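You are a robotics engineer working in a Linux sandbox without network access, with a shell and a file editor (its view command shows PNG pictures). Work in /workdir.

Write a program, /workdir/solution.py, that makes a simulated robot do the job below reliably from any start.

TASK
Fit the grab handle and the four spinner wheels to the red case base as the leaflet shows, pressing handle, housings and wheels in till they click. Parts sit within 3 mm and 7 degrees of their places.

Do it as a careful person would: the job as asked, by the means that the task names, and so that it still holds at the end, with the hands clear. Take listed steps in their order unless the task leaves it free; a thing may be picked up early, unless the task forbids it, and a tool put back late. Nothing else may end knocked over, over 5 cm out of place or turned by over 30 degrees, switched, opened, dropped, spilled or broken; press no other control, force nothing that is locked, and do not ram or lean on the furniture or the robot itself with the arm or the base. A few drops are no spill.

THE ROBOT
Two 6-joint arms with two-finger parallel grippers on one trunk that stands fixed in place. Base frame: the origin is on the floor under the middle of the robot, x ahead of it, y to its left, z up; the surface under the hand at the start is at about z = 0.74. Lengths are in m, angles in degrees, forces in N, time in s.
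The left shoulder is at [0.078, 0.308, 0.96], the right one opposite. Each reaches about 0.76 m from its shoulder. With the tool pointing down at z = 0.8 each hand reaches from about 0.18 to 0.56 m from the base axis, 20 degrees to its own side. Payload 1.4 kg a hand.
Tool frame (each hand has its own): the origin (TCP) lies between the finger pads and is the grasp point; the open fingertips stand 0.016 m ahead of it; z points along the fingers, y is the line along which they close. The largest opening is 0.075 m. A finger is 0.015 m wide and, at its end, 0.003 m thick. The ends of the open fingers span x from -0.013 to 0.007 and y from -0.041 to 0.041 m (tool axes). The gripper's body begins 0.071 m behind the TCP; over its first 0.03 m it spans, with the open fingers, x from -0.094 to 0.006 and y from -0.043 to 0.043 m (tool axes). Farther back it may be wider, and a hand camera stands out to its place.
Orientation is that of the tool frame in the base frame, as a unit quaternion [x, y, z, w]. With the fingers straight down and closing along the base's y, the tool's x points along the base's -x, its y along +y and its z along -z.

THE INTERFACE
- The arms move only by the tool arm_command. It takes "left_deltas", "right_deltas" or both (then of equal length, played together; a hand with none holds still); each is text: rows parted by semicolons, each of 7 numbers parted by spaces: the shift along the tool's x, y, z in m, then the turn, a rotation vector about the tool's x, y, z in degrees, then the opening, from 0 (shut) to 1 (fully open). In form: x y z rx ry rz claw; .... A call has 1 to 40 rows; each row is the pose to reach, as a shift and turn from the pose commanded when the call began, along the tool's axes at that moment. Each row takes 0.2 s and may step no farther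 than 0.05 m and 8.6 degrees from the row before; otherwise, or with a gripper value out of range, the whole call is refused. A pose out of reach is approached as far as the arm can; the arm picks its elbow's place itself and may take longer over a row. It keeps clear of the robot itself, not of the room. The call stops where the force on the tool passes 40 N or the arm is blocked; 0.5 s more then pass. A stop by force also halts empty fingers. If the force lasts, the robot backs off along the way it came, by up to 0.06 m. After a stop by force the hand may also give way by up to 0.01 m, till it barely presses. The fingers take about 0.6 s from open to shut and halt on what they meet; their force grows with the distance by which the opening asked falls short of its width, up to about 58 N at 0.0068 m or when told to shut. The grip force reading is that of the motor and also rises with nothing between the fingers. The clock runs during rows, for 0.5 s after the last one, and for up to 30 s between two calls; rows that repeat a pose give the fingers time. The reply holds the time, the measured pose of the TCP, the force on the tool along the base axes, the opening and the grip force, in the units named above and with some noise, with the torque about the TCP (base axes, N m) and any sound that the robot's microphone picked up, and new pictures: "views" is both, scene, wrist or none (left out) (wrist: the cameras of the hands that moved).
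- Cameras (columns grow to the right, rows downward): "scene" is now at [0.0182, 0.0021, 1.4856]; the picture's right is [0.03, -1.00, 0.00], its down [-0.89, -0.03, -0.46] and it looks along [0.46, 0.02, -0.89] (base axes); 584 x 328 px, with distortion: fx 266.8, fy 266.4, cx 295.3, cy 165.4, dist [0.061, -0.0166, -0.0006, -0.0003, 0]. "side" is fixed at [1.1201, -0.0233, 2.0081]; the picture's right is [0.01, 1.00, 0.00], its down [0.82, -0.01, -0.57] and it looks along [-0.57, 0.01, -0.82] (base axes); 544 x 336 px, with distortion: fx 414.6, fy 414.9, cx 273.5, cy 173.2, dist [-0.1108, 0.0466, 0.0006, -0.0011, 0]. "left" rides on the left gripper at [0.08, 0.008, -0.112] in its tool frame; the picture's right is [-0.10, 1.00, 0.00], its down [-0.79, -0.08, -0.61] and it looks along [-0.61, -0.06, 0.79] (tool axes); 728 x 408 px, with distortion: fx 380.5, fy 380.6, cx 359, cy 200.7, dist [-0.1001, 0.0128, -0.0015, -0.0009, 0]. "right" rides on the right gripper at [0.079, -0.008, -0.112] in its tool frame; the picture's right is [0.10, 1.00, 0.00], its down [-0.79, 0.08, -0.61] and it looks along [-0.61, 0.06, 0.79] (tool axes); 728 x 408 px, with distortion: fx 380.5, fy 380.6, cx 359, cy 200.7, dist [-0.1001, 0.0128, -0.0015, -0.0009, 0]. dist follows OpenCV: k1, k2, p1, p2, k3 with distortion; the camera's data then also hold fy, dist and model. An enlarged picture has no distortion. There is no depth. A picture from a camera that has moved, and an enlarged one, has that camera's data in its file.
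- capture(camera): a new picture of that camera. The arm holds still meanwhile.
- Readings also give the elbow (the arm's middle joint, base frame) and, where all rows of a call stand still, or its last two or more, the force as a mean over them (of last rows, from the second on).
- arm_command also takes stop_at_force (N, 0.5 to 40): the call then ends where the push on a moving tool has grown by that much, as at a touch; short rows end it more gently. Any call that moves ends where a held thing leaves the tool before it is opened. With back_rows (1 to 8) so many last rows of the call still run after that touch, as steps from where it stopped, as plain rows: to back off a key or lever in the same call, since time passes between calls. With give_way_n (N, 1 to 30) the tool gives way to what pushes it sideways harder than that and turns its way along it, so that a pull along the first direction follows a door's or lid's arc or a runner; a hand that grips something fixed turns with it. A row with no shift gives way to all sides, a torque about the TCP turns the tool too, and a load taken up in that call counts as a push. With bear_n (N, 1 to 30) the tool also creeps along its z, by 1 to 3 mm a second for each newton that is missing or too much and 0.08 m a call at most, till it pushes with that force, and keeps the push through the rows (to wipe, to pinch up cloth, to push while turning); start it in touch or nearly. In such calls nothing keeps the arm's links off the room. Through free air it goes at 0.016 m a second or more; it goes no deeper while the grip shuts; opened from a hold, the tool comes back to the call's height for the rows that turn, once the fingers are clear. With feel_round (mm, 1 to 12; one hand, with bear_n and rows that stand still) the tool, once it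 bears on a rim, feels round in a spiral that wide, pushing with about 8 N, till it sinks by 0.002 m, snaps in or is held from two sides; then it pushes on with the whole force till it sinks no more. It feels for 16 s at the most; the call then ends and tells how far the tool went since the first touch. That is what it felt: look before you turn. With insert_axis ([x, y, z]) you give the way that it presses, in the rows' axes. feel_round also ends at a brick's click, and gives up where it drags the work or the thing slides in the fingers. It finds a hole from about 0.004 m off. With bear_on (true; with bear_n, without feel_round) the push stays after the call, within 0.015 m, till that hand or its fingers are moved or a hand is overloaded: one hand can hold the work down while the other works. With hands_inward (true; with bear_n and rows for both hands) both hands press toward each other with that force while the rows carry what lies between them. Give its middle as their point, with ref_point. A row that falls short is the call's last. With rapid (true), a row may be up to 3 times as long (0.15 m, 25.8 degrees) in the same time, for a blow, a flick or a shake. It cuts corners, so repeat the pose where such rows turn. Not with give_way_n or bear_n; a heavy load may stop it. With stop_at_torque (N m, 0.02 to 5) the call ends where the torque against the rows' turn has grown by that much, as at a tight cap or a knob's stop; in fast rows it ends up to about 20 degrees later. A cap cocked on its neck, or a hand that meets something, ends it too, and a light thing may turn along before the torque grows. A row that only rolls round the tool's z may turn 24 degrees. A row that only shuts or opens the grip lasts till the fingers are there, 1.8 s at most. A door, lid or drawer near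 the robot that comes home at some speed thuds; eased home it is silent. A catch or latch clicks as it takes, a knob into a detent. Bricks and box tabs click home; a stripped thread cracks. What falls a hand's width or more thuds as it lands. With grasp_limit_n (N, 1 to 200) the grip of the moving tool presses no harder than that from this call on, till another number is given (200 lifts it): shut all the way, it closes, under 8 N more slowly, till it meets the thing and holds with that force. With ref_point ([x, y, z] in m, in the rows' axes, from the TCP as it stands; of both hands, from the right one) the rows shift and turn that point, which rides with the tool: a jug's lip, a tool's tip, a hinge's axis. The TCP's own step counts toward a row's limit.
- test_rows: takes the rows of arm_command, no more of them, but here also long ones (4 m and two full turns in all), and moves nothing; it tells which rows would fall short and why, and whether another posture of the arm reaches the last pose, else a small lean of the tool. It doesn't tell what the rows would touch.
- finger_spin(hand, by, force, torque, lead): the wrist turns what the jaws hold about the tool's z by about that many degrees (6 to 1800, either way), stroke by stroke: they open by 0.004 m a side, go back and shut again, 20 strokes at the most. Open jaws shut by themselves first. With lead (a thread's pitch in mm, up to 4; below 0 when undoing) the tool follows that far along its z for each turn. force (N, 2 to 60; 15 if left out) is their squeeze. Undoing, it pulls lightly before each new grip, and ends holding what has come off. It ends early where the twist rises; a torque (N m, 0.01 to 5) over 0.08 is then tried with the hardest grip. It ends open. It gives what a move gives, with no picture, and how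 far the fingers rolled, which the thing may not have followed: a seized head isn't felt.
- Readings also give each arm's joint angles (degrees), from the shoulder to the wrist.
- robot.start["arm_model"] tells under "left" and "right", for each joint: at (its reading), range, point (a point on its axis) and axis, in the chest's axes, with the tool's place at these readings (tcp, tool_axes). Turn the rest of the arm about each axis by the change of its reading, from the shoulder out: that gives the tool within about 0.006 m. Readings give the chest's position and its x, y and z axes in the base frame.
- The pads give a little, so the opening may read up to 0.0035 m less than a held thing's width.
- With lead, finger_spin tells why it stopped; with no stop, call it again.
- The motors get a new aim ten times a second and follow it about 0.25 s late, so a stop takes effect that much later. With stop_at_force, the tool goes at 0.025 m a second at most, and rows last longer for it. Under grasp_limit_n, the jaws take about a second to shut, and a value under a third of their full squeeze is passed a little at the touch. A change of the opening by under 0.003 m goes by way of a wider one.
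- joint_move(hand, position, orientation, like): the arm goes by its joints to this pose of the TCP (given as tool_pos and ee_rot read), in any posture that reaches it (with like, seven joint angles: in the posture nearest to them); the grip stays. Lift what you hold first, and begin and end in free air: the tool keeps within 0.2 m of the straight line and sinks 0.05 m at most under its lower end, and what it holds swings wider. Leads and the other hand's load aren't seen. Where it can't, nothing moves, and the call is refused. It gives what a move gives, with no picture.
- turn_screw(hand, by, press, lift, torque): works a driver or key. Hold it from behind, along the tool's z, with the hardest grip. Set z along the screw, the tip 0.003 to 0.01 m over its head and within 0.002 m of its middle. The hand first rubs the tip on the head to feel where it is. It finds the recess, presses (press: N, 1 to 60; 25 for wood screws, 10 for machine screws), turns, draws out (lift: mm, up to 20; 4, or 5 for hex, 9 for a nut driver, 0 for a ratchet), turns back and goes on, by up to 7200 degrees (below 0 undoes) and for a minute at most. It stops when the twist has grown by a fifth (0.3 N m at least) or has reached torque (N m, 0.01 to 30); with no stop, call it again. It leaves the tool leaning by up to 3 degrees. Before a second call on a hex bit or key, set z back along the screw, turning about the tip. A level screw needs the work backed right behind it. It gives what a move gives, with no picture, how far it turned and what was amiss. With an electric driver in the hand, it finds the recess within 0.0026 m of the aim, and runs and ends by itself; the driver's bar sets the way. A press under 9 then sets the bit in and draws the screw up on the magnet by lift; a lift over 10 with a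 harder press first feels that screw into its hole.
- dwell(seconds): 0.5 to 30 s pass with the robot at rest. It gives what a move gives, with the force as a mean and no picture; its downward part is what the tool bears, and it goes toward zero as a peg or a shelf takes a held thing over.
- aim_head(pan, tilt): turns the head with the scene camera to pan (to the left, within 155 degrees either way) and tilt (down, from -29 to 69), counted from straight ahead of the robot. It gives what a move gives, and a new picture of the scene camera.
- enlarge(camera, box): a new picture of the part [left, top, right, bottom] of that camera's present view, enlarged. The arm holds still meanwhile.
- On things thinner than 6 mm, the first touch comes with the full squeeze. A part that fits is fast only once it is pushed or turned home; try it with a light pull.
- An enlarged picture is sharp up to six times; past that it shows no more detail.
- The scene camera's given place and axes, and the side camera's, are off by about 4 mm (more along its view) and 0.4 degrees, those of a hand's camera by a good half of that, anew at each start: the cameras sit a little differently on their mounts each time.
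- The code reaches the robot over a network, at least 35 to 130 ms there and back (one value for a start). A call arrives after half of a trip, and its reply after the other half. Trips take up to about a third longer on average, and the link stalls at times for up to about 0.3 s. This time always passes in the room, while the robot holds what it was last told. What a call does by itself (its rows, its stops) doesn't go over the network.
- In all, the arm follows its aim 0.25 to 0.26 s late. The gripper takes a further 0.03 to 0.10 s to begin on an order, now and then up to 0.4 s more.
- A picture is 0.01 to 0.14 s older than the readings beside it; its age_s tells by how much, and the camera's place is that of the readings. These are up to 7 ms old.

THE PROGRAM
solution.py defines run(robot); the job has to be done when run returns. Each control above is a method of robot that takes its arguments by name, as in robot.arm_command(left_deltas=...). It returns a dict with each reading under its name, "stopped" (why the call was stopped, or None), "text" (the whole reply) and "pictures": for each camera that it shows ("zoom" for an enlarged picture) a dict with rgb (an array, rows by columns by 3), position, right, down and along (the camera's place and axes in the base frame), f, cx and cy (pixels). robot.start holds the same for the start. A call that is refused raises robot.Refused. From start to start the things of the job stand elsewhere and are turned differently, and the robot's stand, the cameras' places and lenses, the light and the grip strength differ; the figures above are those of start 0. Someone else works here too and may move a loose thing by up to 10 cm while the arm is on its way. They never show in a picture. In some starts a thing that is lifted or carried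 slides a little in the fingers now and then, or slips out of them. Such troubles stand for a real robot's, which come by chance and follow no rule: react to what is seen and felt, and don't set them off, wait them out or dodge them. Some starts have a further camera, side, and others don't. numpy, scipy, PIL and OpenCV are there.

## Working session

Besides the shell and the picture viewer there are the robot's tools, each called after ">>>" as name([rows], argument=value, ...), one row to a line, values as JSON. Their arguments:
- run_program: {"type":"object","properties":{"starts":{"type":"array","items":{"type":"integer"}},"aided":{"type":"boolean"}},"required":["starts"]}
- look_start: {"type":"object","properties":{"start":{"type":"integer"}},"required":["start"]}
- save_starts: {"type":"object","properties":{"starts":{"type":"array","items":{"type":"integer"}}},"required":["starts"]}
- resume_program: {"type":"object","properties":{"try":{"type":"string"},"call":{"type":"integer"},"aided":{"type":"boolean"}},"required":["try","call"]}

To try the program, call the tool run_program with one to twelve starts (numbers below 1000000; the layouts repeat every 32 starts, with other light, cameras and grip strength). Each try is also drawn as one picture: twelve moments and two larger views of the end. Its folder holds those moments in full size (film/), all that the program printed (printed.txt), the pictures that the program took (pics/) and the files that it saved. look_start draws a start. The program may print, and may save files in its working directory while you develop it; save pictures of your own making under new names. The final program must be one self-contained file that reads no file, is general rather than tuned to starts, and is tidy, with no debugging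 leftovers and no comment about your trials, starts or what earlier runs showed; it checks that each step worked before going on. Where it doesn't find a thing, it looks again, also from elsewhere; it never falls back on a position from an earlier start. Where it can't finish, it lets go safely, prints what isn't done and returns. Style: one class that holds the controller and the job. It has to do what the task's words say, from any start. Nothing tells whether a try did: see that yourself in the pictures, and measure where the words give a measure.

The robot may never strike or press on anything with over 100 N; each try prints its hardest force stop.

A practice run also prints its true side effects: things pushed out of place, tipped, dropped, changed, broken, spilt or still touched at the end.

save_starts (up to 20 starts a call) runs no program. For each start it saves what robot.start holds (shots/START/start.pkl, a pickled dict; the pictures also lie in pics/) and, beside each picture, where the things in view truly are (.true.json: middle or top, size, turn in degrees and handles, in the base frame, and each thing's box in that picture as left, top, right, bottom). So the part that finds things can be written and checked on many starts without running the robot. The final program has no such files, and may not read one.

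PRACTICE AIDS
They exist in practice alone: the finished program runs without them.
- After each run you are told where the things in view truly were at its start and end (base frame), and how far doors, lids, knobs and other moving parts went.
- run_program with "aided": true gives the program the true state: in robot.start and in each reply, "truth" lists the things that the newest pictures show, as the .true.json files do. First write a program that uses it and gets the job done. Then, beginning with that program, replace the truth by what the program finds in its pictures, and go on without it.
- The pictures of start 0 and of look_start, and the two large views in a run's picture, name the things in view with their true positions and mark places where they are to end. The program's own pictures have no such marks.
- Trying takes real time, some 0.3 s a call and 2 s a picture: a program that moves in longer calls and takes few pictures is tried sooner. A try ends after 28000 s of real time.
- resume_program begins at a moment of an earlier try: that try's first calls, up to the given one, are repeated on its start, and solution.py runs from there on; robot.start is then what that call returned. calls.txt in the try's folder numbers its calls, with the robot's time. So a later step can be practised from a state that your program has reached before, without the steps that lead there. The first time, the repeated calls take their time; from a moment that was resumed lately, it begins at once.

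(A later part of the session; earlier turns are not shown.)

```bash
cd /workdir; sed -n 520,995p src/g_control.py
```

```text
        """Turns the base's axes so that its label faces -y."""
        require(abs(self.label) > 0.1, 'can\'t tell which side of the base has the label')
        if self.label < 0:
            signs = np.r_[-1, -1, 1, -1, -1, 1, np.ones(self.state.size - 6)]
            self.base_origin = self.base_origin @ pose(rz(np.pi))
            self.state, self.cover = self.state * signs.reshape(-1, 6), self.cover * np.outer(signs, signs)
            self.label = -self.label

    def search_in(self, view, spot, kind):
        """Looks afresh for the loose parts of a kind about a spot on the table; tells whether it found any."""
        prepare_search(view, silhouette(view, view.fingers, self.tool(view.hand)))
        for item in self.things:
            if item.kind is kind and item.seat is None and norm(item.pose[:2, 3] - spot) < 0.03:
                self.forget(item)
            else:
                account_for(view, item.kind, self.place(item))
        count = len(self.things)
        self.find(view, [kind])
        for item in self.things[count:]:
            item.quality = 0.0
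        return len(self.things) > count

    def search_at(self, hand, spot, kind):
        outlooks = list(product((0, -40, 40, -80, 80), (0, -15, 15, 30), (0.3, 0.36)))
        view = self.look_from(hand, np.r_[spot, TABLE_Z], self.chance.permutation(outlooks))
        if view:
            self.search_in(view, spot, kind)

    def look_around(self, kind):
        """Takes a close look at the loose parts of a kind, and seeks missing ones with the hands' cameras."""
        places = [item.pose[:2, 3] for item in self.things if item.kind is kind and item.seat is None]
        for k, spot in enumerate([*places, *search_spots(self.room, self.chance)[:, :2]]):
            hand, other = sorted(SIDE, key=lambda hand: -spot[1] * SIDE[hand])
            if k < len(places) or self.missing(kind):
                self.park(other)
                self.search_at(hand, spot, kind)

    # ------------------------------------------------------------ planning a move

    def stations(self, item, relay):
        """Where a part can go: free seats, the far ones first; if need be, places to take a new grip at."""
        kind, base = item.kind, self.base()
        taken = [stack_of(other.seat) for other in self.seated() if other.kind is kind and other is not item]
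        seats = [seat for seat in kind.seats if stack_of(seat) not in taken]
        far = max((base @ seat)[0, 3] for seat in seats)
        stations = [Record(pose=base @ swivelled(seat, swivel), seat=seat, swivel=swivel, final=swivel == 0,
                           toll=20 * (far - (base @ seat)[0, 3]) + RELAY_RISK * (swivel != 0))
                    for seat in seats for swivel in (AROUND if kind is FORK else [0])]
        return stations + (table_stations(kind, free_spots(self.room)) if relay else [])

    def ways_in(self, item, hands, skew):
        """The risk of taking up a part, for each hand and grip."""
        grips, T = item.kind.grips, self.place(item)
        poses, widths = askew(T @ grips.poses, grips.widths, skew)
        risks = np.array([stance_risks(self.map_room(leaving=item), hand, poses, grips.widths) for hand in hands])
        if skew.any() and np.isfinite(risks).any():
            risks = np.maximum(risks, [stance_risks(self.map_room(), hand, poses, widths) for hand in hands])
            risks += 3 + norm(skew) / (12 * DEG) + norm(skew[:2]) / (4 * DEG) + 2 * grips.risks
        return risks

    def plan_for(self, item, stations, ahead):
        """The best way to take up a part, given the risk to come for each hand and grip.

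        Where a straight grip is risky it tries askew ones, and after setbacks also ones that lean at odd angles.
        """
        best, odd_skews = NO_PLAN, MOST_ODD_SKEW * self.chance.uniform(-1, 1, (50 * min(self.setbacks, 3), 3))
        for skew in [*SKEWS, *odd_skews] if item.seat is None and np.isfinite(ahead).any() else SKEWS[:1]:
            if best.way_in < (HIGH_RISK if skew[:2].any() else FAIR_RISK):
                break
            way_in = self.ways_in(item, SIDE, skew)
            hand, grip = np.unravel_index(np.argmin(way_in + ahead), ahead.shape)
            if way_in[hand, grip] + ahead[hand, grip] < best.risk:
                best = Record(action=self.carry, item=item, hand=list(SIDE)[hand], grip=item.kind.grips.poses[grip],
                              skew=skew, stations=stations, ahead=ahead[hand], way_in=way_in[hand, grip],
                              risk=way_in[hand, grip] + ahead[hand, grip])
        return best

    def plan_in_place(self, item):
        """The best way to grip a seated part so as to press it home, and to swivel it toward where it should point."""
        swivel = self.swivel_of(item) - np.clip(self.swivel_of(item), -MOST_SWIVEL, MOST_SWIVEL)
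        goal, grips = self.base() @ swivelled(item.seat, swivel), item.kind.grips
        plan = self.plan_for(item, [], grips.risks + weigh(self.map_room(leaving=item), SIDE, goal[None], grips)[0])
        return Record(**{**vars(plan), 'action': self.reseat, 'swivel': swivel})

    def plan_move(self, item, relay):
        if item.seat is not None and (item.kind.clicks or abs(self.swivel_of(item)) < MOST_SWIVEL):
            return self.plan_in_place(item)
        room, grips = self.map_room(leaving=item), item.kind.grips
        stations = self.stations(item, relay)
        return self.plan_for(item, stations, grips.risks + plan_ahead(room, grips, stations))

    def plan_push(self, item, later):
        """The best way to push a part to where it is easier to grip; later is the room as it will be by then."""
        kind, best, widths = item.kind, NO_PLAN, np.full(len(LEANS), PUSH_OPENING)
        present, room = self.room_with(self.placed()), self.map_room(leaving=item)
        shifts = free_shifts(room, kind, item.pose)
        if not len(shifts):
            return best
        onward = least_risks(later, kind, shifted(item.pose, shifts)) + 10 * norm(shifts, axis=1)
        onward += PUSH_RISK * (3 if kind is HANDLE or kind is WHEEL else 1)
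        for k, hand in product(np.argsort(onward), SIDE):
            if onward[k] < best.risk:
                stances = pushing_stances(kind, item.pose, unit(shifts[k]))
                risks = stance_risks(present, hand, stances, widths)
                for share in np.linspace(0.25, 1, 4):
                    use = risks + onward[k] < best.risk
                    under_way = shifted(stances[use], share * shifts[k])
                    risks[use] = np.maximum(risks[use], stance_risks(room, hand, under_way, widths[use]))
                risks += onward[k] + 3 * np.abs(stances[:, :3, 1] @ unit(shifts[k]))
                if risks.min() < best.risk:
                    best = Record(action=self.push, item=item, hand=hand, stance=stances[risks.argmin()],
                                  shift=shifts[k], risk=risks.min())
        return best

    def plan_fetch(self, item, later, crowded):
        """The best way to set a part down clear of all else (crowded), where it will be easy to grip later."""
        grips, stations = item.kind.grips, table_stations(item.kind, free_spots(crowded))
        if not stations:
            return NO_PLAN
        poses = np.array([station.pose for station in stations])
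        for station, risk in zip(stations, least_risks(later, item.kind, poses)):
            station.onward = station.toll - RELAY_RISK + risk
        onward = np.array([station.onward for station in stations])[:, None, None]
        plan = self.plan_for(item, stations, grips.risks + np.min(weigh(crowded, SIDE, poses, grips) + onward, axis=0))
        return Record(**{**vars(plan), 'risk': plan.way_in + RELAY_RISK})

    def plan_freeing(self, item, fitted, neighbours=2):
        """The best step toward an easy grip on a loose part once some kinds are fitted.

        That may be to leave it (no action), to carry or push it away, or first to carry away one of its neighbours.
        """
        seats = [(kind, self.base() @ seat) for kind in fitted for seat in kind.seats]
        later = self.room_with(seats + self.placed(lambda other: other.kind not in fitted and other is not item))
        best = Record(action=None, risk=least_risks(later, item.kind, item.pose[None])[0])
        if best.risk < FAIR_RISK:
            return best
        crowded = self.room_with(seats + self.placed())
        best = min(best, self.plan_fetch(item, later, crowded), key=risk_of)
        if best.risk > HIGH_RISK:
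            best = min(best, self.plan_push(item, later), key=risk_of)
        others = [other for other in self.loose() if other is not item]
        for other in sorted(others, key=lambda other: norm(other.pose[:2, 3] - item.pose[:2, 3]))[:neighbours]:
            fetch = self.plan_fetch(other, later, crowded) if best.risk > HIGH_RISK else NO_PLAN
            if fetch.risk < best.risk:
                self.forget(other)
                fetch.risk += self.plan_freeing(item, fitted, 0).risk
                self.things.append(other)
                best = min(best, fetch, key=risk_of)
        return best

    def plan_rescue(self):
        """The easiest way to move out one of the parts that the fitted parts would later hem in, or None."""
        plans = [self.plan_freeing(item, PARTS[:PARTS.index(item.kind) + 1]) for item in self.loose()
                 if near(self.base(), BASE, item.pose)]
        return min((plan for plan in plans if plan.action), key=risk_of, default=None)

    def plan(self, kind):
        """The least risky next move for a part of a kind that isn't fitted yet, or None."""
        items = [item for item in self.things if item.kind is kind and not self.fitted(item)]
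        best = NO_PLAN
        for relay, item in product((False, True), sorted(items, key=lambda item: item.seat is None)):
            if best.risk > FAIR_RISK * (1 + relay):
                best = min(best, self.plan_move(item, relay), key=risk_of)
        for item in [best.item] if np.isfinite(best.risk) else items:
            if item.seat is None and best.way_in > HIGH_RISK:
                step = self.plan_freeing(item, [])
                if step.action and step.risk < best.way_in:
                    return step
        return best if np.isfinite(best.risk) else None

    def choose_station(self, stations):
        """The best station for the part as it sits in the hand, with the symmetry that it goes there in."""
        kind, hand = self.held.item.kind, self.held.hand
        poses = kind.symmetries @ inv(self.held.grip)
        grips = Record(poses=poses, widths=np.full(len(poses), self.held.width))
        risks = weigh(self.room, [hand], np.array([station.pose for station in stations]), grips)[:, 0]
        risks += np.array([[station.onward] for station in stations])
        station, symmetry = np.unravel_index(risks.argmin(), risks.shape)
        return (stations[station], kind.symmetries[symmetry]) if np.isfinite(risks.min()) else None

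    # ------------------------------------------------------------ taking a part up

    def inspect(self, hand, item):
        """Looks at a part from above, and gives its pose. It must lie much as it was thought to."""
        view, T = self.wrist_view(hand), self.place(item)
        if item.seat is not None:
            self.find_base(view)
            T = self.place(item)
        found = self.see_part(view, item, T, level_spread(T, 5 * MM, 4 * MM, 5 * DEG, 6 * DEG))
        for guess in shifted(T, 16 * MM * rz(AROUND[::3]) @ X_AXIS):
            if found.support < 0.42:
                other = self.see_part(view, item, guess, level_spread(T, 7 * MM, 4 * MM, 5 * DEG, 6 * DEG))
                found = other if other.support > max(found.support + 0.04, 0.38) else found
        there = found.support >= 0.35 and norm(centre_of(item.kind, found.pose) - centre_of(item.kind, T)) < 0.033
        if not there and item.seat is None and not self.search_in(view, T[:2, 3], item.kind):
            self.search_at(hand, T[:2, 3], item.kind)
        require(there, f'the {item.kind.name} isn\'t where it was')
        return found.pose

    def choose_grip(self, plan, T):
        """The best grip close to the planned one, now that the part has been seen from near, and the opening for it."""
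        item, grips = plan.item, plan.item.kind.grips
        turned = norm(twist_to(self.place(item) @ plan.grip, T @ grips.poses)[:, 3:], axis=1)
        was, now = apply(item.pose, item.kind.points), apply(T, item.kind.points)
        item.pose = shifted(T, (*(was - now).mean(axis=0)[:2], was[:, 2].min() - now[:, 2].min()))
        risks = self.ways_in(item, [plan.hand], plan.skew)[0] + plan.ahead + (turned / (20 * DEG)) ** 2
        risks[turned > 50 * DEG] = np.inf
        best = risks.argmin()
        require(np.isfinite(risks[best]), f'no room to grip the {item.kind.name}')
        stance, width = askew(self.place(item) @ grips.poses[best], grips.widths[best], plan.skew)
        widths = np.minimum(width + np.array([8, 4, 0]) * MM, WIDEST_GRIP)
        tight = stance_risks(self.room, plan.hand, np.tile(stance, (3, 1, 1)), widths)
        height = hand_room(self.room, plan.hand, posture(self.room, plan.hand, stance[None]), widths[:1])[1][0]
        grip = inv(T) @ raised(T @ grips.poses[best], max(1 * MM - height, 0))
        return grip, grips.widths[best], widths[np.argmin(tight + (0, 0.7, 2))] + 2 * LEAST_PLAY

    def grasp(self, plan):
        hand, item = plan.hand, plan.item
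        self.stance = askew(self.place(item) @ plan.grip, 0, plan.skew)[0]
        self.opening[hand] = FULL_OPENING
        self.travel(hand, hovering(self.stance))
        T = self.inspect(hand, item)
        grip, width, self.opening[hand] = self.choose_grip(plan, T)
        back = backed(askew(T @ grip, 0, plan.skew)[0], BACK_OFF)
        self.glide(hand, raised(back, 0.02), back)
        found = self.see_part(self.wrist_view(hand), item, T, spread(2 * MM, 2 * DEG))
        require(found.support > 0.3, f'the {item.kind.name} isn\'t where it was')
        goal = askew(found.pose @ grip, 0, plan.skew)[0]
        self.glide(hand, backed(goal, 0.018), goal, pace=0.007)
        arrived = all(self.trim(hand, goal, np.zeros(3), spread(1.5 * MM, 2 * DEG), tries) < most
                      for tries, most in ((0, 5), (2, 3.5)))
        self.room.mishaps += [self.stance] * (not arrived)
        require(arrived, f'can\'t get at the {item.kind.name}')
        tool = self.tool(hand)
        self.set_opening(hand, 0)
        reading, skewed = self.reading[hand + '_width'], plan.skew.any()
        require(reading > 4 * MM if skewed else -6 * MM < reading - width < 2.5 * MM, f'missed the {item.kind.name}')
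        self.forget(item)
        self.held = Record(item=item, hand=hand, grip=inv(grip) if skewed else inv(tool) @ found.pose,
                           width=max(width, reading), support=0.55, origin=tool, fast_on=None)

    def carry(self, plan):
        self.grasp(plan)
        hand, tool = plan.hand, self.tool(plan.hand)
        self.glide(hand, raised(tool, 0.025), pace=0.008)
        self.glide(hand, raised(tool, HOVER))
        self.see_held(self.wrist_view(hand))
        self.deliver(plan.stations)

    def reseat(self, plan):
        self.grasp(plan)
        self.held.fast_on = plan.item.seat
        self.see_work(plan.hand)
        self.settle(plan.item.seat, plan.swivel)

    def push(self, plan):
        """Sets the fingertips down behind a part and pushes it over the table."""
        hand, item, way, self.stance = plan.hand, plan.item, unit(plan.shift), plan.stance
        self.opening[hand] = 0.05
        self.travel(hand, hovering(shifted(plan.stance, 0.025 * way)))
        stance = shifted(plan.stance, centre_of(item.kind, self.inspect(hand, item)) - centre_of(item.kind, item.pose))
        self.set_opening(hand, PUSH_OPENING)
        self.glide(hand, raised(backed(stance, BACK_OFF), 0.02), backed(stance, BACK_OFF), stance, pace=0.008)
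        miss = self.trim(hand, stance, FINGERTIPS, spread(2 * MM, 4 * DEG), 2)
        require(miss < 3.5, f'can\'t get behind the {item.kind.name}')
        end = shifted(stance, plan.shift + 10 * MM * way)
        self.glide(hand, end, pace=0.006)
        self.glide(hand, shifted(end, -8 * MM * way))
        self.withdraw(hand)
        item.pose, item.quality = shifted(item.pose, plan.shift), 0.0
        self.room.mishaps.append(plan.stance)

    # ------------------------------------------------------------ setting it down and fitting it

    def let_go(self, seat):
        hand, item = self.held.hand, self.held.item
        self.ease(hand)
        item.pose, item.quality, item.seat = self.tool(hand) @ self.held.grip, 0.0, seat
        self.things.append(item)
        width, self.held = self.held.width, None
        self.set_opening(hand, width + 2 * LEAST_PLAY + 1 * MM)
        self.withdraw(hand)

    def withdraw(self, hand):
        back = backed(self.tool(hand), BACK_OFF)
        self.glide(hand, back, raised(back, HOVER / 2), pace=0.01)

    def put_down(self, T):
        """Sets the held part on the table, or lets it go just above where the fingers would touch first."""
        hand = self.held.hand
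        self.travel(hand, raised(T, 0.04) @ inv(self.held.grip))
        if self.held.support:
            self.see_steady(hand)
        goal = T @ inv(self.held.grip)
        height = hand_room(self.room, hand, posture(self.room, hand, goal[None]), np.array([self.held.width]))[1][0]
        self.glide(hand, raised(goal, 0.01), pace=0.01)
        miss = self.trim(hand, raised(goal, 0.01), np.zeros(3), spread(3 * MM, 3 * DEG), 1)
        require(miss < (3 if self.held.support else 7), 'can\'t get down to the table')
        if miss < 3:
            self.glide(hand, raised(goal, -min(height + 1.5 * MM, 3 * MM)), pace=0.003)
        self.let_go(None)

    def off_seat(self, seat):
        """The held part's twist from a seat, in the base's axes."""
        T = inv(self.base()) @ self.tool(self.held.hand) @ self.held.grip
        return np.r_[T[:3, 3] - seat[:3, 3], rotvec(T[:3, :3] @ seat[:3, :3].T)]

    def enter(self, seat, mouth):
        """Lines the held part up over a mouth and dips it in by the shoulder alone, so that no other joint slips."""
        hand, kind = self.held.hand, self.held.item.kind
        for attempt in range(4):
            point, goal = apply(self.held.grip, kind.tip), self.base() @ raised(seat, mouth) @ inv(self.held.grip)
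            arc = jacobian(hand, self.joints(hand), point)[:, 1]
            dip = np.eye(6)[1] / -arc[2]
            start = self.root(hand) @ tool_pose(hand, joints_for(hand, inv(self.root(hand)) @ goal) - 4 * MM * dip)
            slack = spread(0.35 * kind.catch, 1.2 * DEG) + np.outer(arc, arc) * (2 * MM / arc[2]) ** 2
            if attempt == 0:
                self.glide(hand, start, pace=0.008)
                require(self.off_seat(seat)[2] < mouth + 12 * MM, f'the {kind.name} is held up on its way in')
            elif self.trim(hand, start, point, slack, 0) < 1.7:
                break
            self.trim(hand, start, point, slack, 3)
            self.see_work(hand)
        for _ in range(2):
            over = self.off_seat(seat)[2] - mouth
            if over > -2 * MM:
                self.follow(hand, (self.links(hand) + (over + 3.5 * MM) * dip)[None])

    def push_home(self, seat):
        """Presses the held part down till it, and whatever has come loose under it, has clicked."""
        hand, kind = self.held.hand, self.held.item.kind

        def owed():
            return self.clicks_owed(stack_of(seat)) + kind.clicks > 0
        self.glide(hand, self.base() @ raised(seat, -1 * MM) @ inv(self.held.grip), pace=0.003)
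        for force in (5, 10, 16, 23) if owed() else (3, 6, 10):
            height = self.off_seat(seat)[2]
            if height < -4.5 * MM or not owed() and (kind.clicks or height < 0.7 * MM):
                break
            self.press(hand, apply(self.held.grip, kind.tip), force)
        require(not (kind.clicks and owed()), f'the {kind.name} didn\'t click')
        if not kind.clicks:
            self.see_work(hand)
        require(self.off_seat(seat)[2] < 5 * MM, f'the {kind.name} didn\'t go in')

    def settle(self, seat, swivel):
        """Pushes the held part home, lets it go and measures how it sits."""
        hand, item = self.held.hand, self.held.item
        self.push_home(swivelled(seat, swivel))
        self.let_go(seat)
        self.note_swivel(item, swivel)
        view = self.wrist_view(hand)
        self.loosen_base(1 * MM)
        self.find_base(view)
        T = self.place(item)
        found = self.see_part(view, item, T, level_spread(T, 1 * MM, 2 * MM, 1.5 * DEG, 5 * DEG))
        require(found.support > 0.3, f'can\'t see the {item.kind.name} in its place')
        self.note_swivel(item, swivel + yaw_between(T, found.pose))

    def insert(self, seat, swivel):
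        hand, kind, goal = self.held.hand, self.held.item.kind, swivelled(seat, swivel)
        self.travel(hand, self.base() @ raised(goal, kind.mouths[0] + 0.045) @ inv(self.held.grip))
        self.see_work(hand)
        self.glide(hand, self.base() @ raised(goal, kind.mouths[0] + 0.015) @ inv(self.held.grip), pace=0.01)
        self.see_work(hand)
        for mouth in kind.mouths:
            self.enter(goal, mouth)
        self.settle(seat, swivel)

    def resting_places(self):
        """Stations on the table for the held part, lying as it did when it was taken up."""
        kind, T = self.held.item.kind, self.held.origin @ self.held.grip
        rest = pose(T[:3, :3], (*-(T[:3, :3] @ kind.middle)[:2], -(kind.points @ T[2, :3]).min()))
        return [Record(pose=pose(rz(yaw), spot) @ rest, seat=None, final=False, onward=50)
                for yaw in AROUND for spot in free_spots(self.room)]

    def deliver(self, stations):
        """Takes the held part to the best station; to the table if it can't be made out in the hand."""
        self.map_room()
        choice = self.held.support and self.choose_station(stations) or self.choose_station(self.resting_places())
        require(choice, f'no place to put the {self.held.item.kind.name}')
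        station, symmetry = choice
        self.stance = station.pose @ symmetry @ inv(self.held.grip)
        if station.seat is None:
            self.put_down(station.pose @ symmetry)
        else:
            self.insert(station.seat @ symmetry, station.swivel)

    # ------------------------------------------------------------ the job

    def recover(self):
        """Gets the hands clear after a setback. A part that is fast on its seat is left there."""
        if self.held and self.reading[self.held.hand + '_width'] < self.held.width / 2:
            self.held = None
        if self.held and self.held.fast_on is not None:
            self.let_go(self.held.fast_on)
        for hand in SIDE:
            if norm(self.joints(hand) - PARKED[hand]) > 12 * DEG:
                self.ease(hand)
                if self.holds(hand):
                    self.glide(hand, raised(self.tool(hand), 0.04), pace=0.008)
                else:
                    self.set_opening(hand, max(self.opening[hand], self.reading[hand + '_width'] + 8 * MM))
                    self.withdraw(hand)
                self.fix_aim(hand)

    def move_one(self, kind):
        """Takes one part a step nearer to its seat."""
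        if self.held:
            item = self.held.item
            self.see_held(self.wrist_view(self.held.hand))
            stations = self.stations(item, True)
            plan_ahead(self.room, item.kind.grips, stations)
            return self.deliver([station for station in stations if station.seat is None or item.kind is kind])
        plan = self.rescues and self.plan_rescue()
        self.rescues = self.rescues - 1 if plan else 0
        plan = plan or self.plan(kind)
        if plan is None:
            self.look_around(kind)
            self.survey()
            plan = self.plan(kind)
        require(plan, f'no {kind.name} is in sight and within reach')
        plan.action(plan)

    def prepare(self):
        for hand in SIDE:
            self.fix_aim(hand)
        self.label = label_vote(self.survey(), self.base_origin)
        for hand in SIDE:
            self.calibrate(hand)
        self.face_label()

    def due(self):
        """The kind of part that is to be fitted next, or None."""
        return next((kind for kind in PARTS if self.left_to_fit(kind)), None)

    def run(self):
        ready = False
        for _ in range(MOST_MOVES):
            try:
                self.stance = None
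                if not ready:
                    self.prepare()
                    ready = True
                self.survey()
                if self.due() is None:
                    break
                self.move_one(self.due())
                self.setbacks = 0
            except self.troubles as trouble:
                print('Setback:', trouble)
                self.setbacks += 1
                if self.stance is not None:
                    self.room.mishaps.append(self.stance)
                with suppress(*self.troubles):
                    self.recover()
                if self.setbacks == MOST_SETBACKS_IN_A_ROW:
                    break
        self.finish()

    def finish(self):
        for _ in range(3):
            with suppress(*self.troubles):
                if self.held:
                    self.held.support = 0
                    self.room.mishaps += [self.stance] * (self.stance is not None)
                    self.deliver([])
        for hand in SIDE:
            with suppress(*self.troubles):
                self.park(hand)
        undone = [f'{self.left_to_fit(kind)} x {kind.name}' for kind in PARTS if self.left_to_fit(kind)]
        print('Not fitted: ' + ', '.join(undone) if undone else 'All parts are fitted.')


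def run(robot):
    Assembler(robot).run()
```

```bash
cd /workdir; cat src/b_shapes.py src/c_things.py
```

```text
# ---------------------------------------------------------------- shapes

DARK, STEEL, RED, ORANGE, CREAM, GREEN, ANY = range(7)
ALONG_X = np.array([[0, 0, 1.0], [1, 0, 0], [0, 1, 0]])
CORNERS = np.array([[1, 1], [-1, 1], [-1, -1], [1, -1]])


def oblong(z, width, depth, radius=0.0, x=0.0, y=0.0, steps=4):
    angle = np.arange(4)[:, None] * np.pi / 2 + (np.linspace(0, np.pi / 2, steps + 1) if radius else np.zeros(1))
    corner = CORNERS * [width / 2 - radius, depth / 2 - radius] + [x, y]
    flat = (corner[:, None] + radius * np.dstack([np.cos(angle), np.sin(angle)])).reshape(-1, 2)
    return np.c_[flat, np.full(len(flat), z)]


def circle(z, diameter, x=0.0, y=0.0, steps=32):
    angle = np.arange(steps) * 2 * np.pi / steps
    return np.c_[x + diameter / 2 * np.cos(angle), y + diameter / 2 * np.sin(angle), np.full(steps, z)]


def loft(rings, colours, rooted=False, axes=np.eye(3)):
    """The skin over a row of rings; a rooted one grows out of another skin.

    An edge is a row of: start, end, the normals and colours to its left and right, whether it is a root.
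    """
    P = np.array(rings) @ axes.T * MM
    Q = np.roll(P, -1, axis=1)
    k, n = P.shape[:2]
    side = unit(np.cross(Q[1:] - P[:-1], P[1:] - Q[:-1]))
    caps = unit(np.cross(P, Q).sum(axis=1))
    normal = np.concatenate([np.tile(caps[0] * (1 if rooted else -1), (1, n, 1)), side, np.tile(caps[-1], (1, n, 1))])
    colour = np.broadcast_to(np.array(colours)[..., None], (k + 1, n))
    faces = [np.stack([P[:-1], Q[:-1], Q[1:]], axis=2), np.stack([P[:-1], Q[1:], P[1:]], axis=2),
             np.stack([np.tile(P[-1, 0], (n - 2, 1)), P[-1, 1:-1], P[-1, 2:]], axis=1)]
    if not rooted:
        faces.append(np.stack([np.tile(P[0, 0], (n - 2, 1)), P[0, 2:], P[0, 1:-1]], axis=1))
    root = np.zeros((k, n, 1))
    root[0] = rooted
    around = np.dstack([P, Q, normal[1:], normal[:-1], colour[1:], colour[:-1], root])
    upward = np.dstack([P[:-1], P[1:], np.roll(side, 1, axis=1), side, colour[1:-1], colour[1:-1], root[1:]])
    return Record(faces=np.vstack([f.reshape(-1, 3, 3) for f in faces]), hulls=[P.reshape(-1, 3)],
                  edges=np.vstack([around.reshape(-1, 15), upward.reshape(-1, 15)]))


def solid(*shapes):
    return Record(faces=np.vstack([s.faces for s in shapes]), edges=np.vstack([s.edges for s in shapes]),
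                  hulls=[hull for s in shapes for hull in s.hulls])


def moved(shape, T):
    e, R = shape.edges, T[:3, :3]
    edges = np.c_[apply(T, e[:, :3]), apply(T, e[:, 3:6]), e[:, 6:9] @ R.T, e[:, 9:12] @ R.T, e[:, 12:]]
    return Record(faces=apply(T, shape.faces), edges=edges, hulls=[apply(T, hull) for hull in shape.hulls])


def surface(shape, spacing=1.2 * MM):
    """Points strewn over a shape's faces."""
    F, chance = shape.faces, np.random.default_rng(0)
    area = norm(np.cross(F[:, 1] - F[:, 0], F[:, 2] - F[:, 0]), axis=1) / 2
    face = chance.choice(len(F), int(area.sum() / spacing ** 2), p=area / area.sum())
    return np.einsum('ij,ijk->ik', chance.dirichlet(np.ones(3), len(face)), F[face])


def base_shape():
    def socket(x, y, width, depth, wall, radius):
        rim = [oblong(z, width + 2 * wall, depth + 2 * wall, radius, x, y) for z in (44, 53)]
        well = [oblong(z, width + flare, depth + flare, 0.3, x, y) for z, flare in ((53, 3), (51.5, 0), (44.05, 0))]
        return loft(rim + well, RED, True)
    body = [oblong(z, 300 - 2 * inset, 190 - 2 * inset, 22 - inset, steps=6)
            for z, inset in ((5.7, 0), (38, 0), (44, 5))]
    return solid(loft([oblong(z, 302, 192, 23, steps=6) for z in (0, 5.7)], DARK), loft(body, RED, True),
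                 *[socket(x, y, 36.6, 36.6, 6.1, 5.3) for x, y in CORNERS * (112, 57)],
                 *[socket(x, 0, 14.6, 18.6, 4.1, 3.4) for x in (-45, 45)],
                 *[loft([oblong(z, 156, 7, 0, 0, y) for z in (44, 44.6)], RED, True)
                   for y in (-65.5, -44.5, 44.5, 65.5)])


def handle_shape():
    bar = [oblong(z, 116 - 2 * inset, 22 - 2 * inset, 8 - inset)
           for z, inset in ((15.7, 2.5), (18, 0), (24.7, 0), (27.7, 2.7))]
    return solid(loft(bar, DARK),
                 *[loft([oblong(z, 13.8, 17.8, 1, x, steps=2) for z in (-9, 0)], DARK) for x in (-45, 45)],
                 *[loft([oblong(z, 17.8, 22, 2.7, x, steps=2) for z in (0, 17)], DARK) for x in (-45, 45)])


def housing_shape():
    dome = [circle(z, d) for z, d in ((7.8, 42.1), (18.9, 28.6), (18.9, 13.6), (17.4, 10.7), (7.85, 10.7))]
    return solid(loft([oblong(z, 35.8, 35.8, 2) for z in (-9, 0)], DARK),
                 loft([oblong(z, 54, 54, 9) for z in (0, 7.8)], DARK), loft(dome, DARK, True),
                 *[loft([circle(z, 4.6, x, y, 12) for z in (7.8, 8.5)], ANY, True) for x, y in CORNERS * 20.1])


def fork_shape():
    profile = np.array([(-13.4, 5), (13.1, 5), (23.9, 22.7), (23.9, 28.6), (0.75, 28.6), (-13.4, 10)])
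    prongs = [[oblong(28.6, 13, 6.3, 0, 0, y), oblong(36.1, 13, 6.3, 0, 0, y), oblong(39.6, 9.5, 2.05, 0, 0, y + lean)]
              for y, lean in ((5.65, -0.3), (20.15, 0.3))]
    return solid(loft([circle(z, d, steps=20) for z, d in ((-18.5, 7.4), (-17.2, 10), (0, 10))], STEEL),
                 loft([circle(z, 29.2) for z in (0, 5)], STEEL),
                 loft([np.c_[profile, np.full(6, x)] for x in (-6.5, 6.5)], STEEL, axes=ALONG_X),
                 *[loft(rings, STEEL, True) for rings in prongs])


def wheel_shape():
    disc = [circle(x, d) for x, d in ((7.2, 34.8), (7.2, 46.7), (8.5, 50), (18, 50), (19.3, 46.7), (19.3, 34.6),
                                      (19.3, 30.2), (17.3, 29.2))]
    colours = [ORANGE] + [DARK] * 5 + [ORANGE] * 3
    return solid(loft(disc, colours, axes=ALONG_X), loft(disc, colours, axes=rz(np.pi) @ ALONG_X),
                 loft([circle(x, 7, steps=12) for x in (-7.2, 7.2)], ANY, axes=ALONG_X))


def fork_stand_shape():
    peg = ((6, 21.5), (24.5, 21.5), (24.5, 10.6), (6.05, 10.6))
    return solid(loft([oblong(z, 124, 124, 2, steps=2) for z in (0, 6)], [ANY, ANY, CREAM]),
                 *[loft([circle(z, d, x, y, 16) for z, d in peg], ANY, True) for x, y in CORNERS * 34])


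def wheel_stand_shape():
    return solid(loft([oblong(z, 144, 152, 2, steps=2) for z in (0, 6)], [ANY, ANY, CREAM]),
                 *[loft([oblong(z, 132, 4, 0, 0, y) for z in (6, 10)], ANY, True) for y in (-61, -27, 27, 61)])


def leaflet_shape():
    return loft([oblong(z, 2, 420, 0, z * np.tan(30 * DEG)) for z in (0, 257)], ANY)


FINGER = ((-66, -62, 12, 25), (-51, -48, 12.2, 17.8), (-13.5, -26.6, 8.5, 6.5), (6.6, -12.9, 6.9, 4.3),
          (16, -3.7, 6.6, 2.9))


def finger_shape(opening, pad=0.0):
    """Both fingers in the tool's axes; a section of FINGER is z, the back's and the front's x, the thickness."""
    return solid(*[loft([oblong(z + pad * (z > 10), front - back + 2 * pad, thick + 2 * pad, 0, (front + back) / 2,
                                side * (opening / MM + thick) / 2) for z, back, front, thick in FINGER], DARK, True)
                   for side in (1, -1)])
# ---------------------------------------------------------------- the kinds of things

FULL_OPENING = 0.075
LEAST_PLAY = 3 * MM
WIDEST_GRIP = FULL_OPENING - 2 * LEAST_PLAY
PADS = pose(p=(0, 0, 0.009))
AROUND = np.radians(np.arange(0, 360, 15))


def thing(name, shape, colours, downs=((0, 0, -1),), yaws=AROUND, top=0):
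    """downs are the ways in which it can rest, the likeliest first; top is the height at which parts can lie on it.

    Its rest poses are centred over the origin.
    """
    corners = np.vstack(shape.hulls)
    middle = (corners.min(axis=0) + corners.max(axis=0)) / 2
    rests = []
    for down in downs:
        R = aligning(down, -Z_AXIS)
        rests.append(pose(rz(yaws)) @ pose(R, (*-(R @ middle)[:2], -(corners @ R[2]).min())))
    return Record(name=name, shape=shape, colours=list(colours), count=1, middle=middle, rests=np.array(rests),
                  top=top * MM, points=surface(shape), extent=np.ptp(corners, axis=0),
                  size=2 * norm(corners - middle, axis=1).max())


def fingers_fit(points, width):
    """Whether the fingers can shut on this width and touch nothing else of a part (points in the tool's axes)."""
    x, y, z = points.T / MM
    depths, *sections = np.transpose(FINGER)
    back, front, thick = (np.interp(z, depths, section) for section in sections)
    proud = np.abs(y) - width / 2 / MM
    within = (z < depths[-1] + 1.5) & (x > back - 1.5) & (x < front + 1.5) & (proud < thick + LEAST_PLAY / MM)
    return z.min() > -54 and not np.any(within & (proud > 0.8))


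def grips_of(kind, holds):
    """Tool poses in a part's axes. Those that its symmetries turn into one another share a sort.

    A hold is: the middle between the touched faces, their normal, their distance, how far ahead of the TCP that
    middle may lie, and the risk of holding there.
    """
    def key(T):
        return tuple(np.rint(T[:3].ravel() * 1e3 + 0.123).astype(int))
    grips, points = {}, kind.points[::2]
    for middle, normal, width, depths, risk in holds:
        frame = pose(aligning(Y_AXIS, normal), np.multiply(middle, MM))
        for angle, flip, depth in product(AROUND, (0, np.pi), depths):
            grip = backed(frame @ pose(ry(angle) @ rz(flip)), depth * MM)
            if key(grip) not in grips and fingers_fit(apply(inv(grip), points), width * MM):
                extra = 0.3 * depths.index(depth)
                grips.update({key(T): (T, width * MM, risk + extra, len(grips)) for T in kind.symmetries @ grip})
    poses, widths, risks, sorts = map(np.array, zip(*grips.values()))
    return Record(poses=poses, widths=widths, risks=risks, sorts=np.unique(sorts, return_inverse=True)[1])


def part(kind, symmetries, holds, seats, mouths, tip, catch, clicks=True):
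    """mouths are the heights over its seat at which it enters something, tip is the point that enters, and catch is
    by how much that may miss for the chamfers to lead it in.
    """
    kind.symmetries, kind.seats = pose(np.array(symmetries)), pose(p=np.multiply(seats, MM))
    kind.mouths, kind.tip, kind.catch, kind.clicks = np.multiply(mouths, MM), np.multiply(tip, MM), catch * MM, clicks
    kind.count, kind.grips = len(seats), grips_of(kind, holds)
    return kind


SOCKETS = np.c_[CORNERS * (112, 57), np.full(4, 53)]
AXLE = np.array([0, 12.9, 32])

BASE = thing('case base', base_shape(), [RED], yaws=AROUND / 2, top=44)
LEAFLET = thing('leaflet', leaflet_shape(), [CREAM, STEEL, DARK, RED, ORANGE], yaws=np.radians(np.arange(-50, 51, 5)))
STANDS = [thing('fork stand', fork_stand_shape(), [CREAM], yaws=AROUND[::2] / 4, top=6),
          thing('wheel stand', wheel_stand_shape(), [CREAM], yaws=AROUND / 2, top=6)]
HANDLE = part(thing('grab handle', handle_shape(), [DARK], [(0, 0, -1), (0, 0.24, -0.97), (0, 1, 0), (0, 0, 1)]),
              rz(AROUND[::12]),
              [((0, 0, 21.5), Y_AXIS, 22, (4, 9), 0), ((22, 0, 21.5), Y_AXIS, 22, (4,), 1.5),
               ((45, 0, 19), Y_AXIS, 22, (4,), 3), ((45, 0, 6), X_AXIS, 17.8, (9,), 4),
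               ((0, 0, 21.7), Z_AXIS, 12, (10,), 4)],
              [(0, 0, 53)], [9], (0, 0, -9), 1.9)
HOUSING = part(thing('swivel housing', housing_shape(), [DARK], [(0, 0, -1), (0, 0, 1), (0, 1, 0)]),
               rz(AROUND[::6]),
               [((0, 0, 4), Y_AXIS, 54, (8, 11), 0), *[((x, 0, 4), Y_AXIS, 54, (9,), 2) for x in (12, -12)]],
               SOCKETS, [9], (0, 0, -9), 1.9)
FORK = part(thing('wheel fork', fork_shape(), [STEEL],
                  [(0, 0.925, -0.379), (0.968, 0, 0.252), (-0.968, 0, 0.252),
                   (0.955, 0.291, 0.049), (-0.955, 0.291, 0.049), (0, -0.857, 0.515), (0, 0, -1)]),
            [np.eye(3)],
            [((0, 7, 19), X_AXIS, 13, (7, 10), 0), ((0, 12, 27), X_AXIS, 13, (8,), 1),
             *[((0, 11.6, z), Y_AXIS, 24.6, (10, 12), 1) for z in (32.5, 34.5)],
             *[((0, 0, 2.5), R[0], 29.2, (9, 11.5), 3) for R in rz(AROUND[:12])],
             *[((0, 0, -12), R[0], 10, (10, 12), 2) for R in rz(AROUND[:12])]],
            SOCKETS + (0, 0, 18.9), [18.5], (0, 0, -18.5), 3, clicks=False)
WHEEL = part(thing('twin wheel', wheel_shape(), [DARK, ORANGE], [(0, 0, -1), (1, 0, 0)]),
             [rx(angle) @ rz(flip) for angle in AROUND for flip in (0, np.pi)],
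             [((0, 0, 0), X_AXIS, 38.6, (0, 9), 0), ((13.25, 0, 18), X_AXIS, 12.1, (8,), 5),
              ((13.25, 0, 0), Y_AXIS, 50, (6,), 3)],
             SOCKETS + (0, 0, 18.9) + AXLE, [30, 9.6], (0, 0, 0), 2.7)
PARTS = [HANDLE, HOUSING, FORK, WHEEL]
SWIVELLING = [FORK, WHEEL]

# The five places on the base where parts are stacked, and what goes on each from the bottom up.
STACK_PLACES = np.vstack([HOUSING.seats, HANDLE.seats])[:, :3, 3]
STACK_KINDS = [[HOUSING, FORK, WHEEL]] * 4 + [[HANDLE]]


def stack_of(T):
    """The stack nearest to a pose in the base's axes."""
    return norm(STACK_PLACES[:, :2] - T[:2, 3], axis=1).argmin()


def swivelled(seat, yaw):
    return turned_about(seat, STACK_PLACES[stack_of(seat)], rz(yaw))


def covers(item, point):
    """Whether a point lies over a thing that stands upright."""
    return np.all(np.abs(apply(inv(item.pose), point) - item.kind.middle)[:2] < item.kind.extent[:2] / 2)


def near(T, kind, other):
    return norm(apply(T, kind.middle) - other[:3, 3]) < kind.size / 2 + 0.07
```

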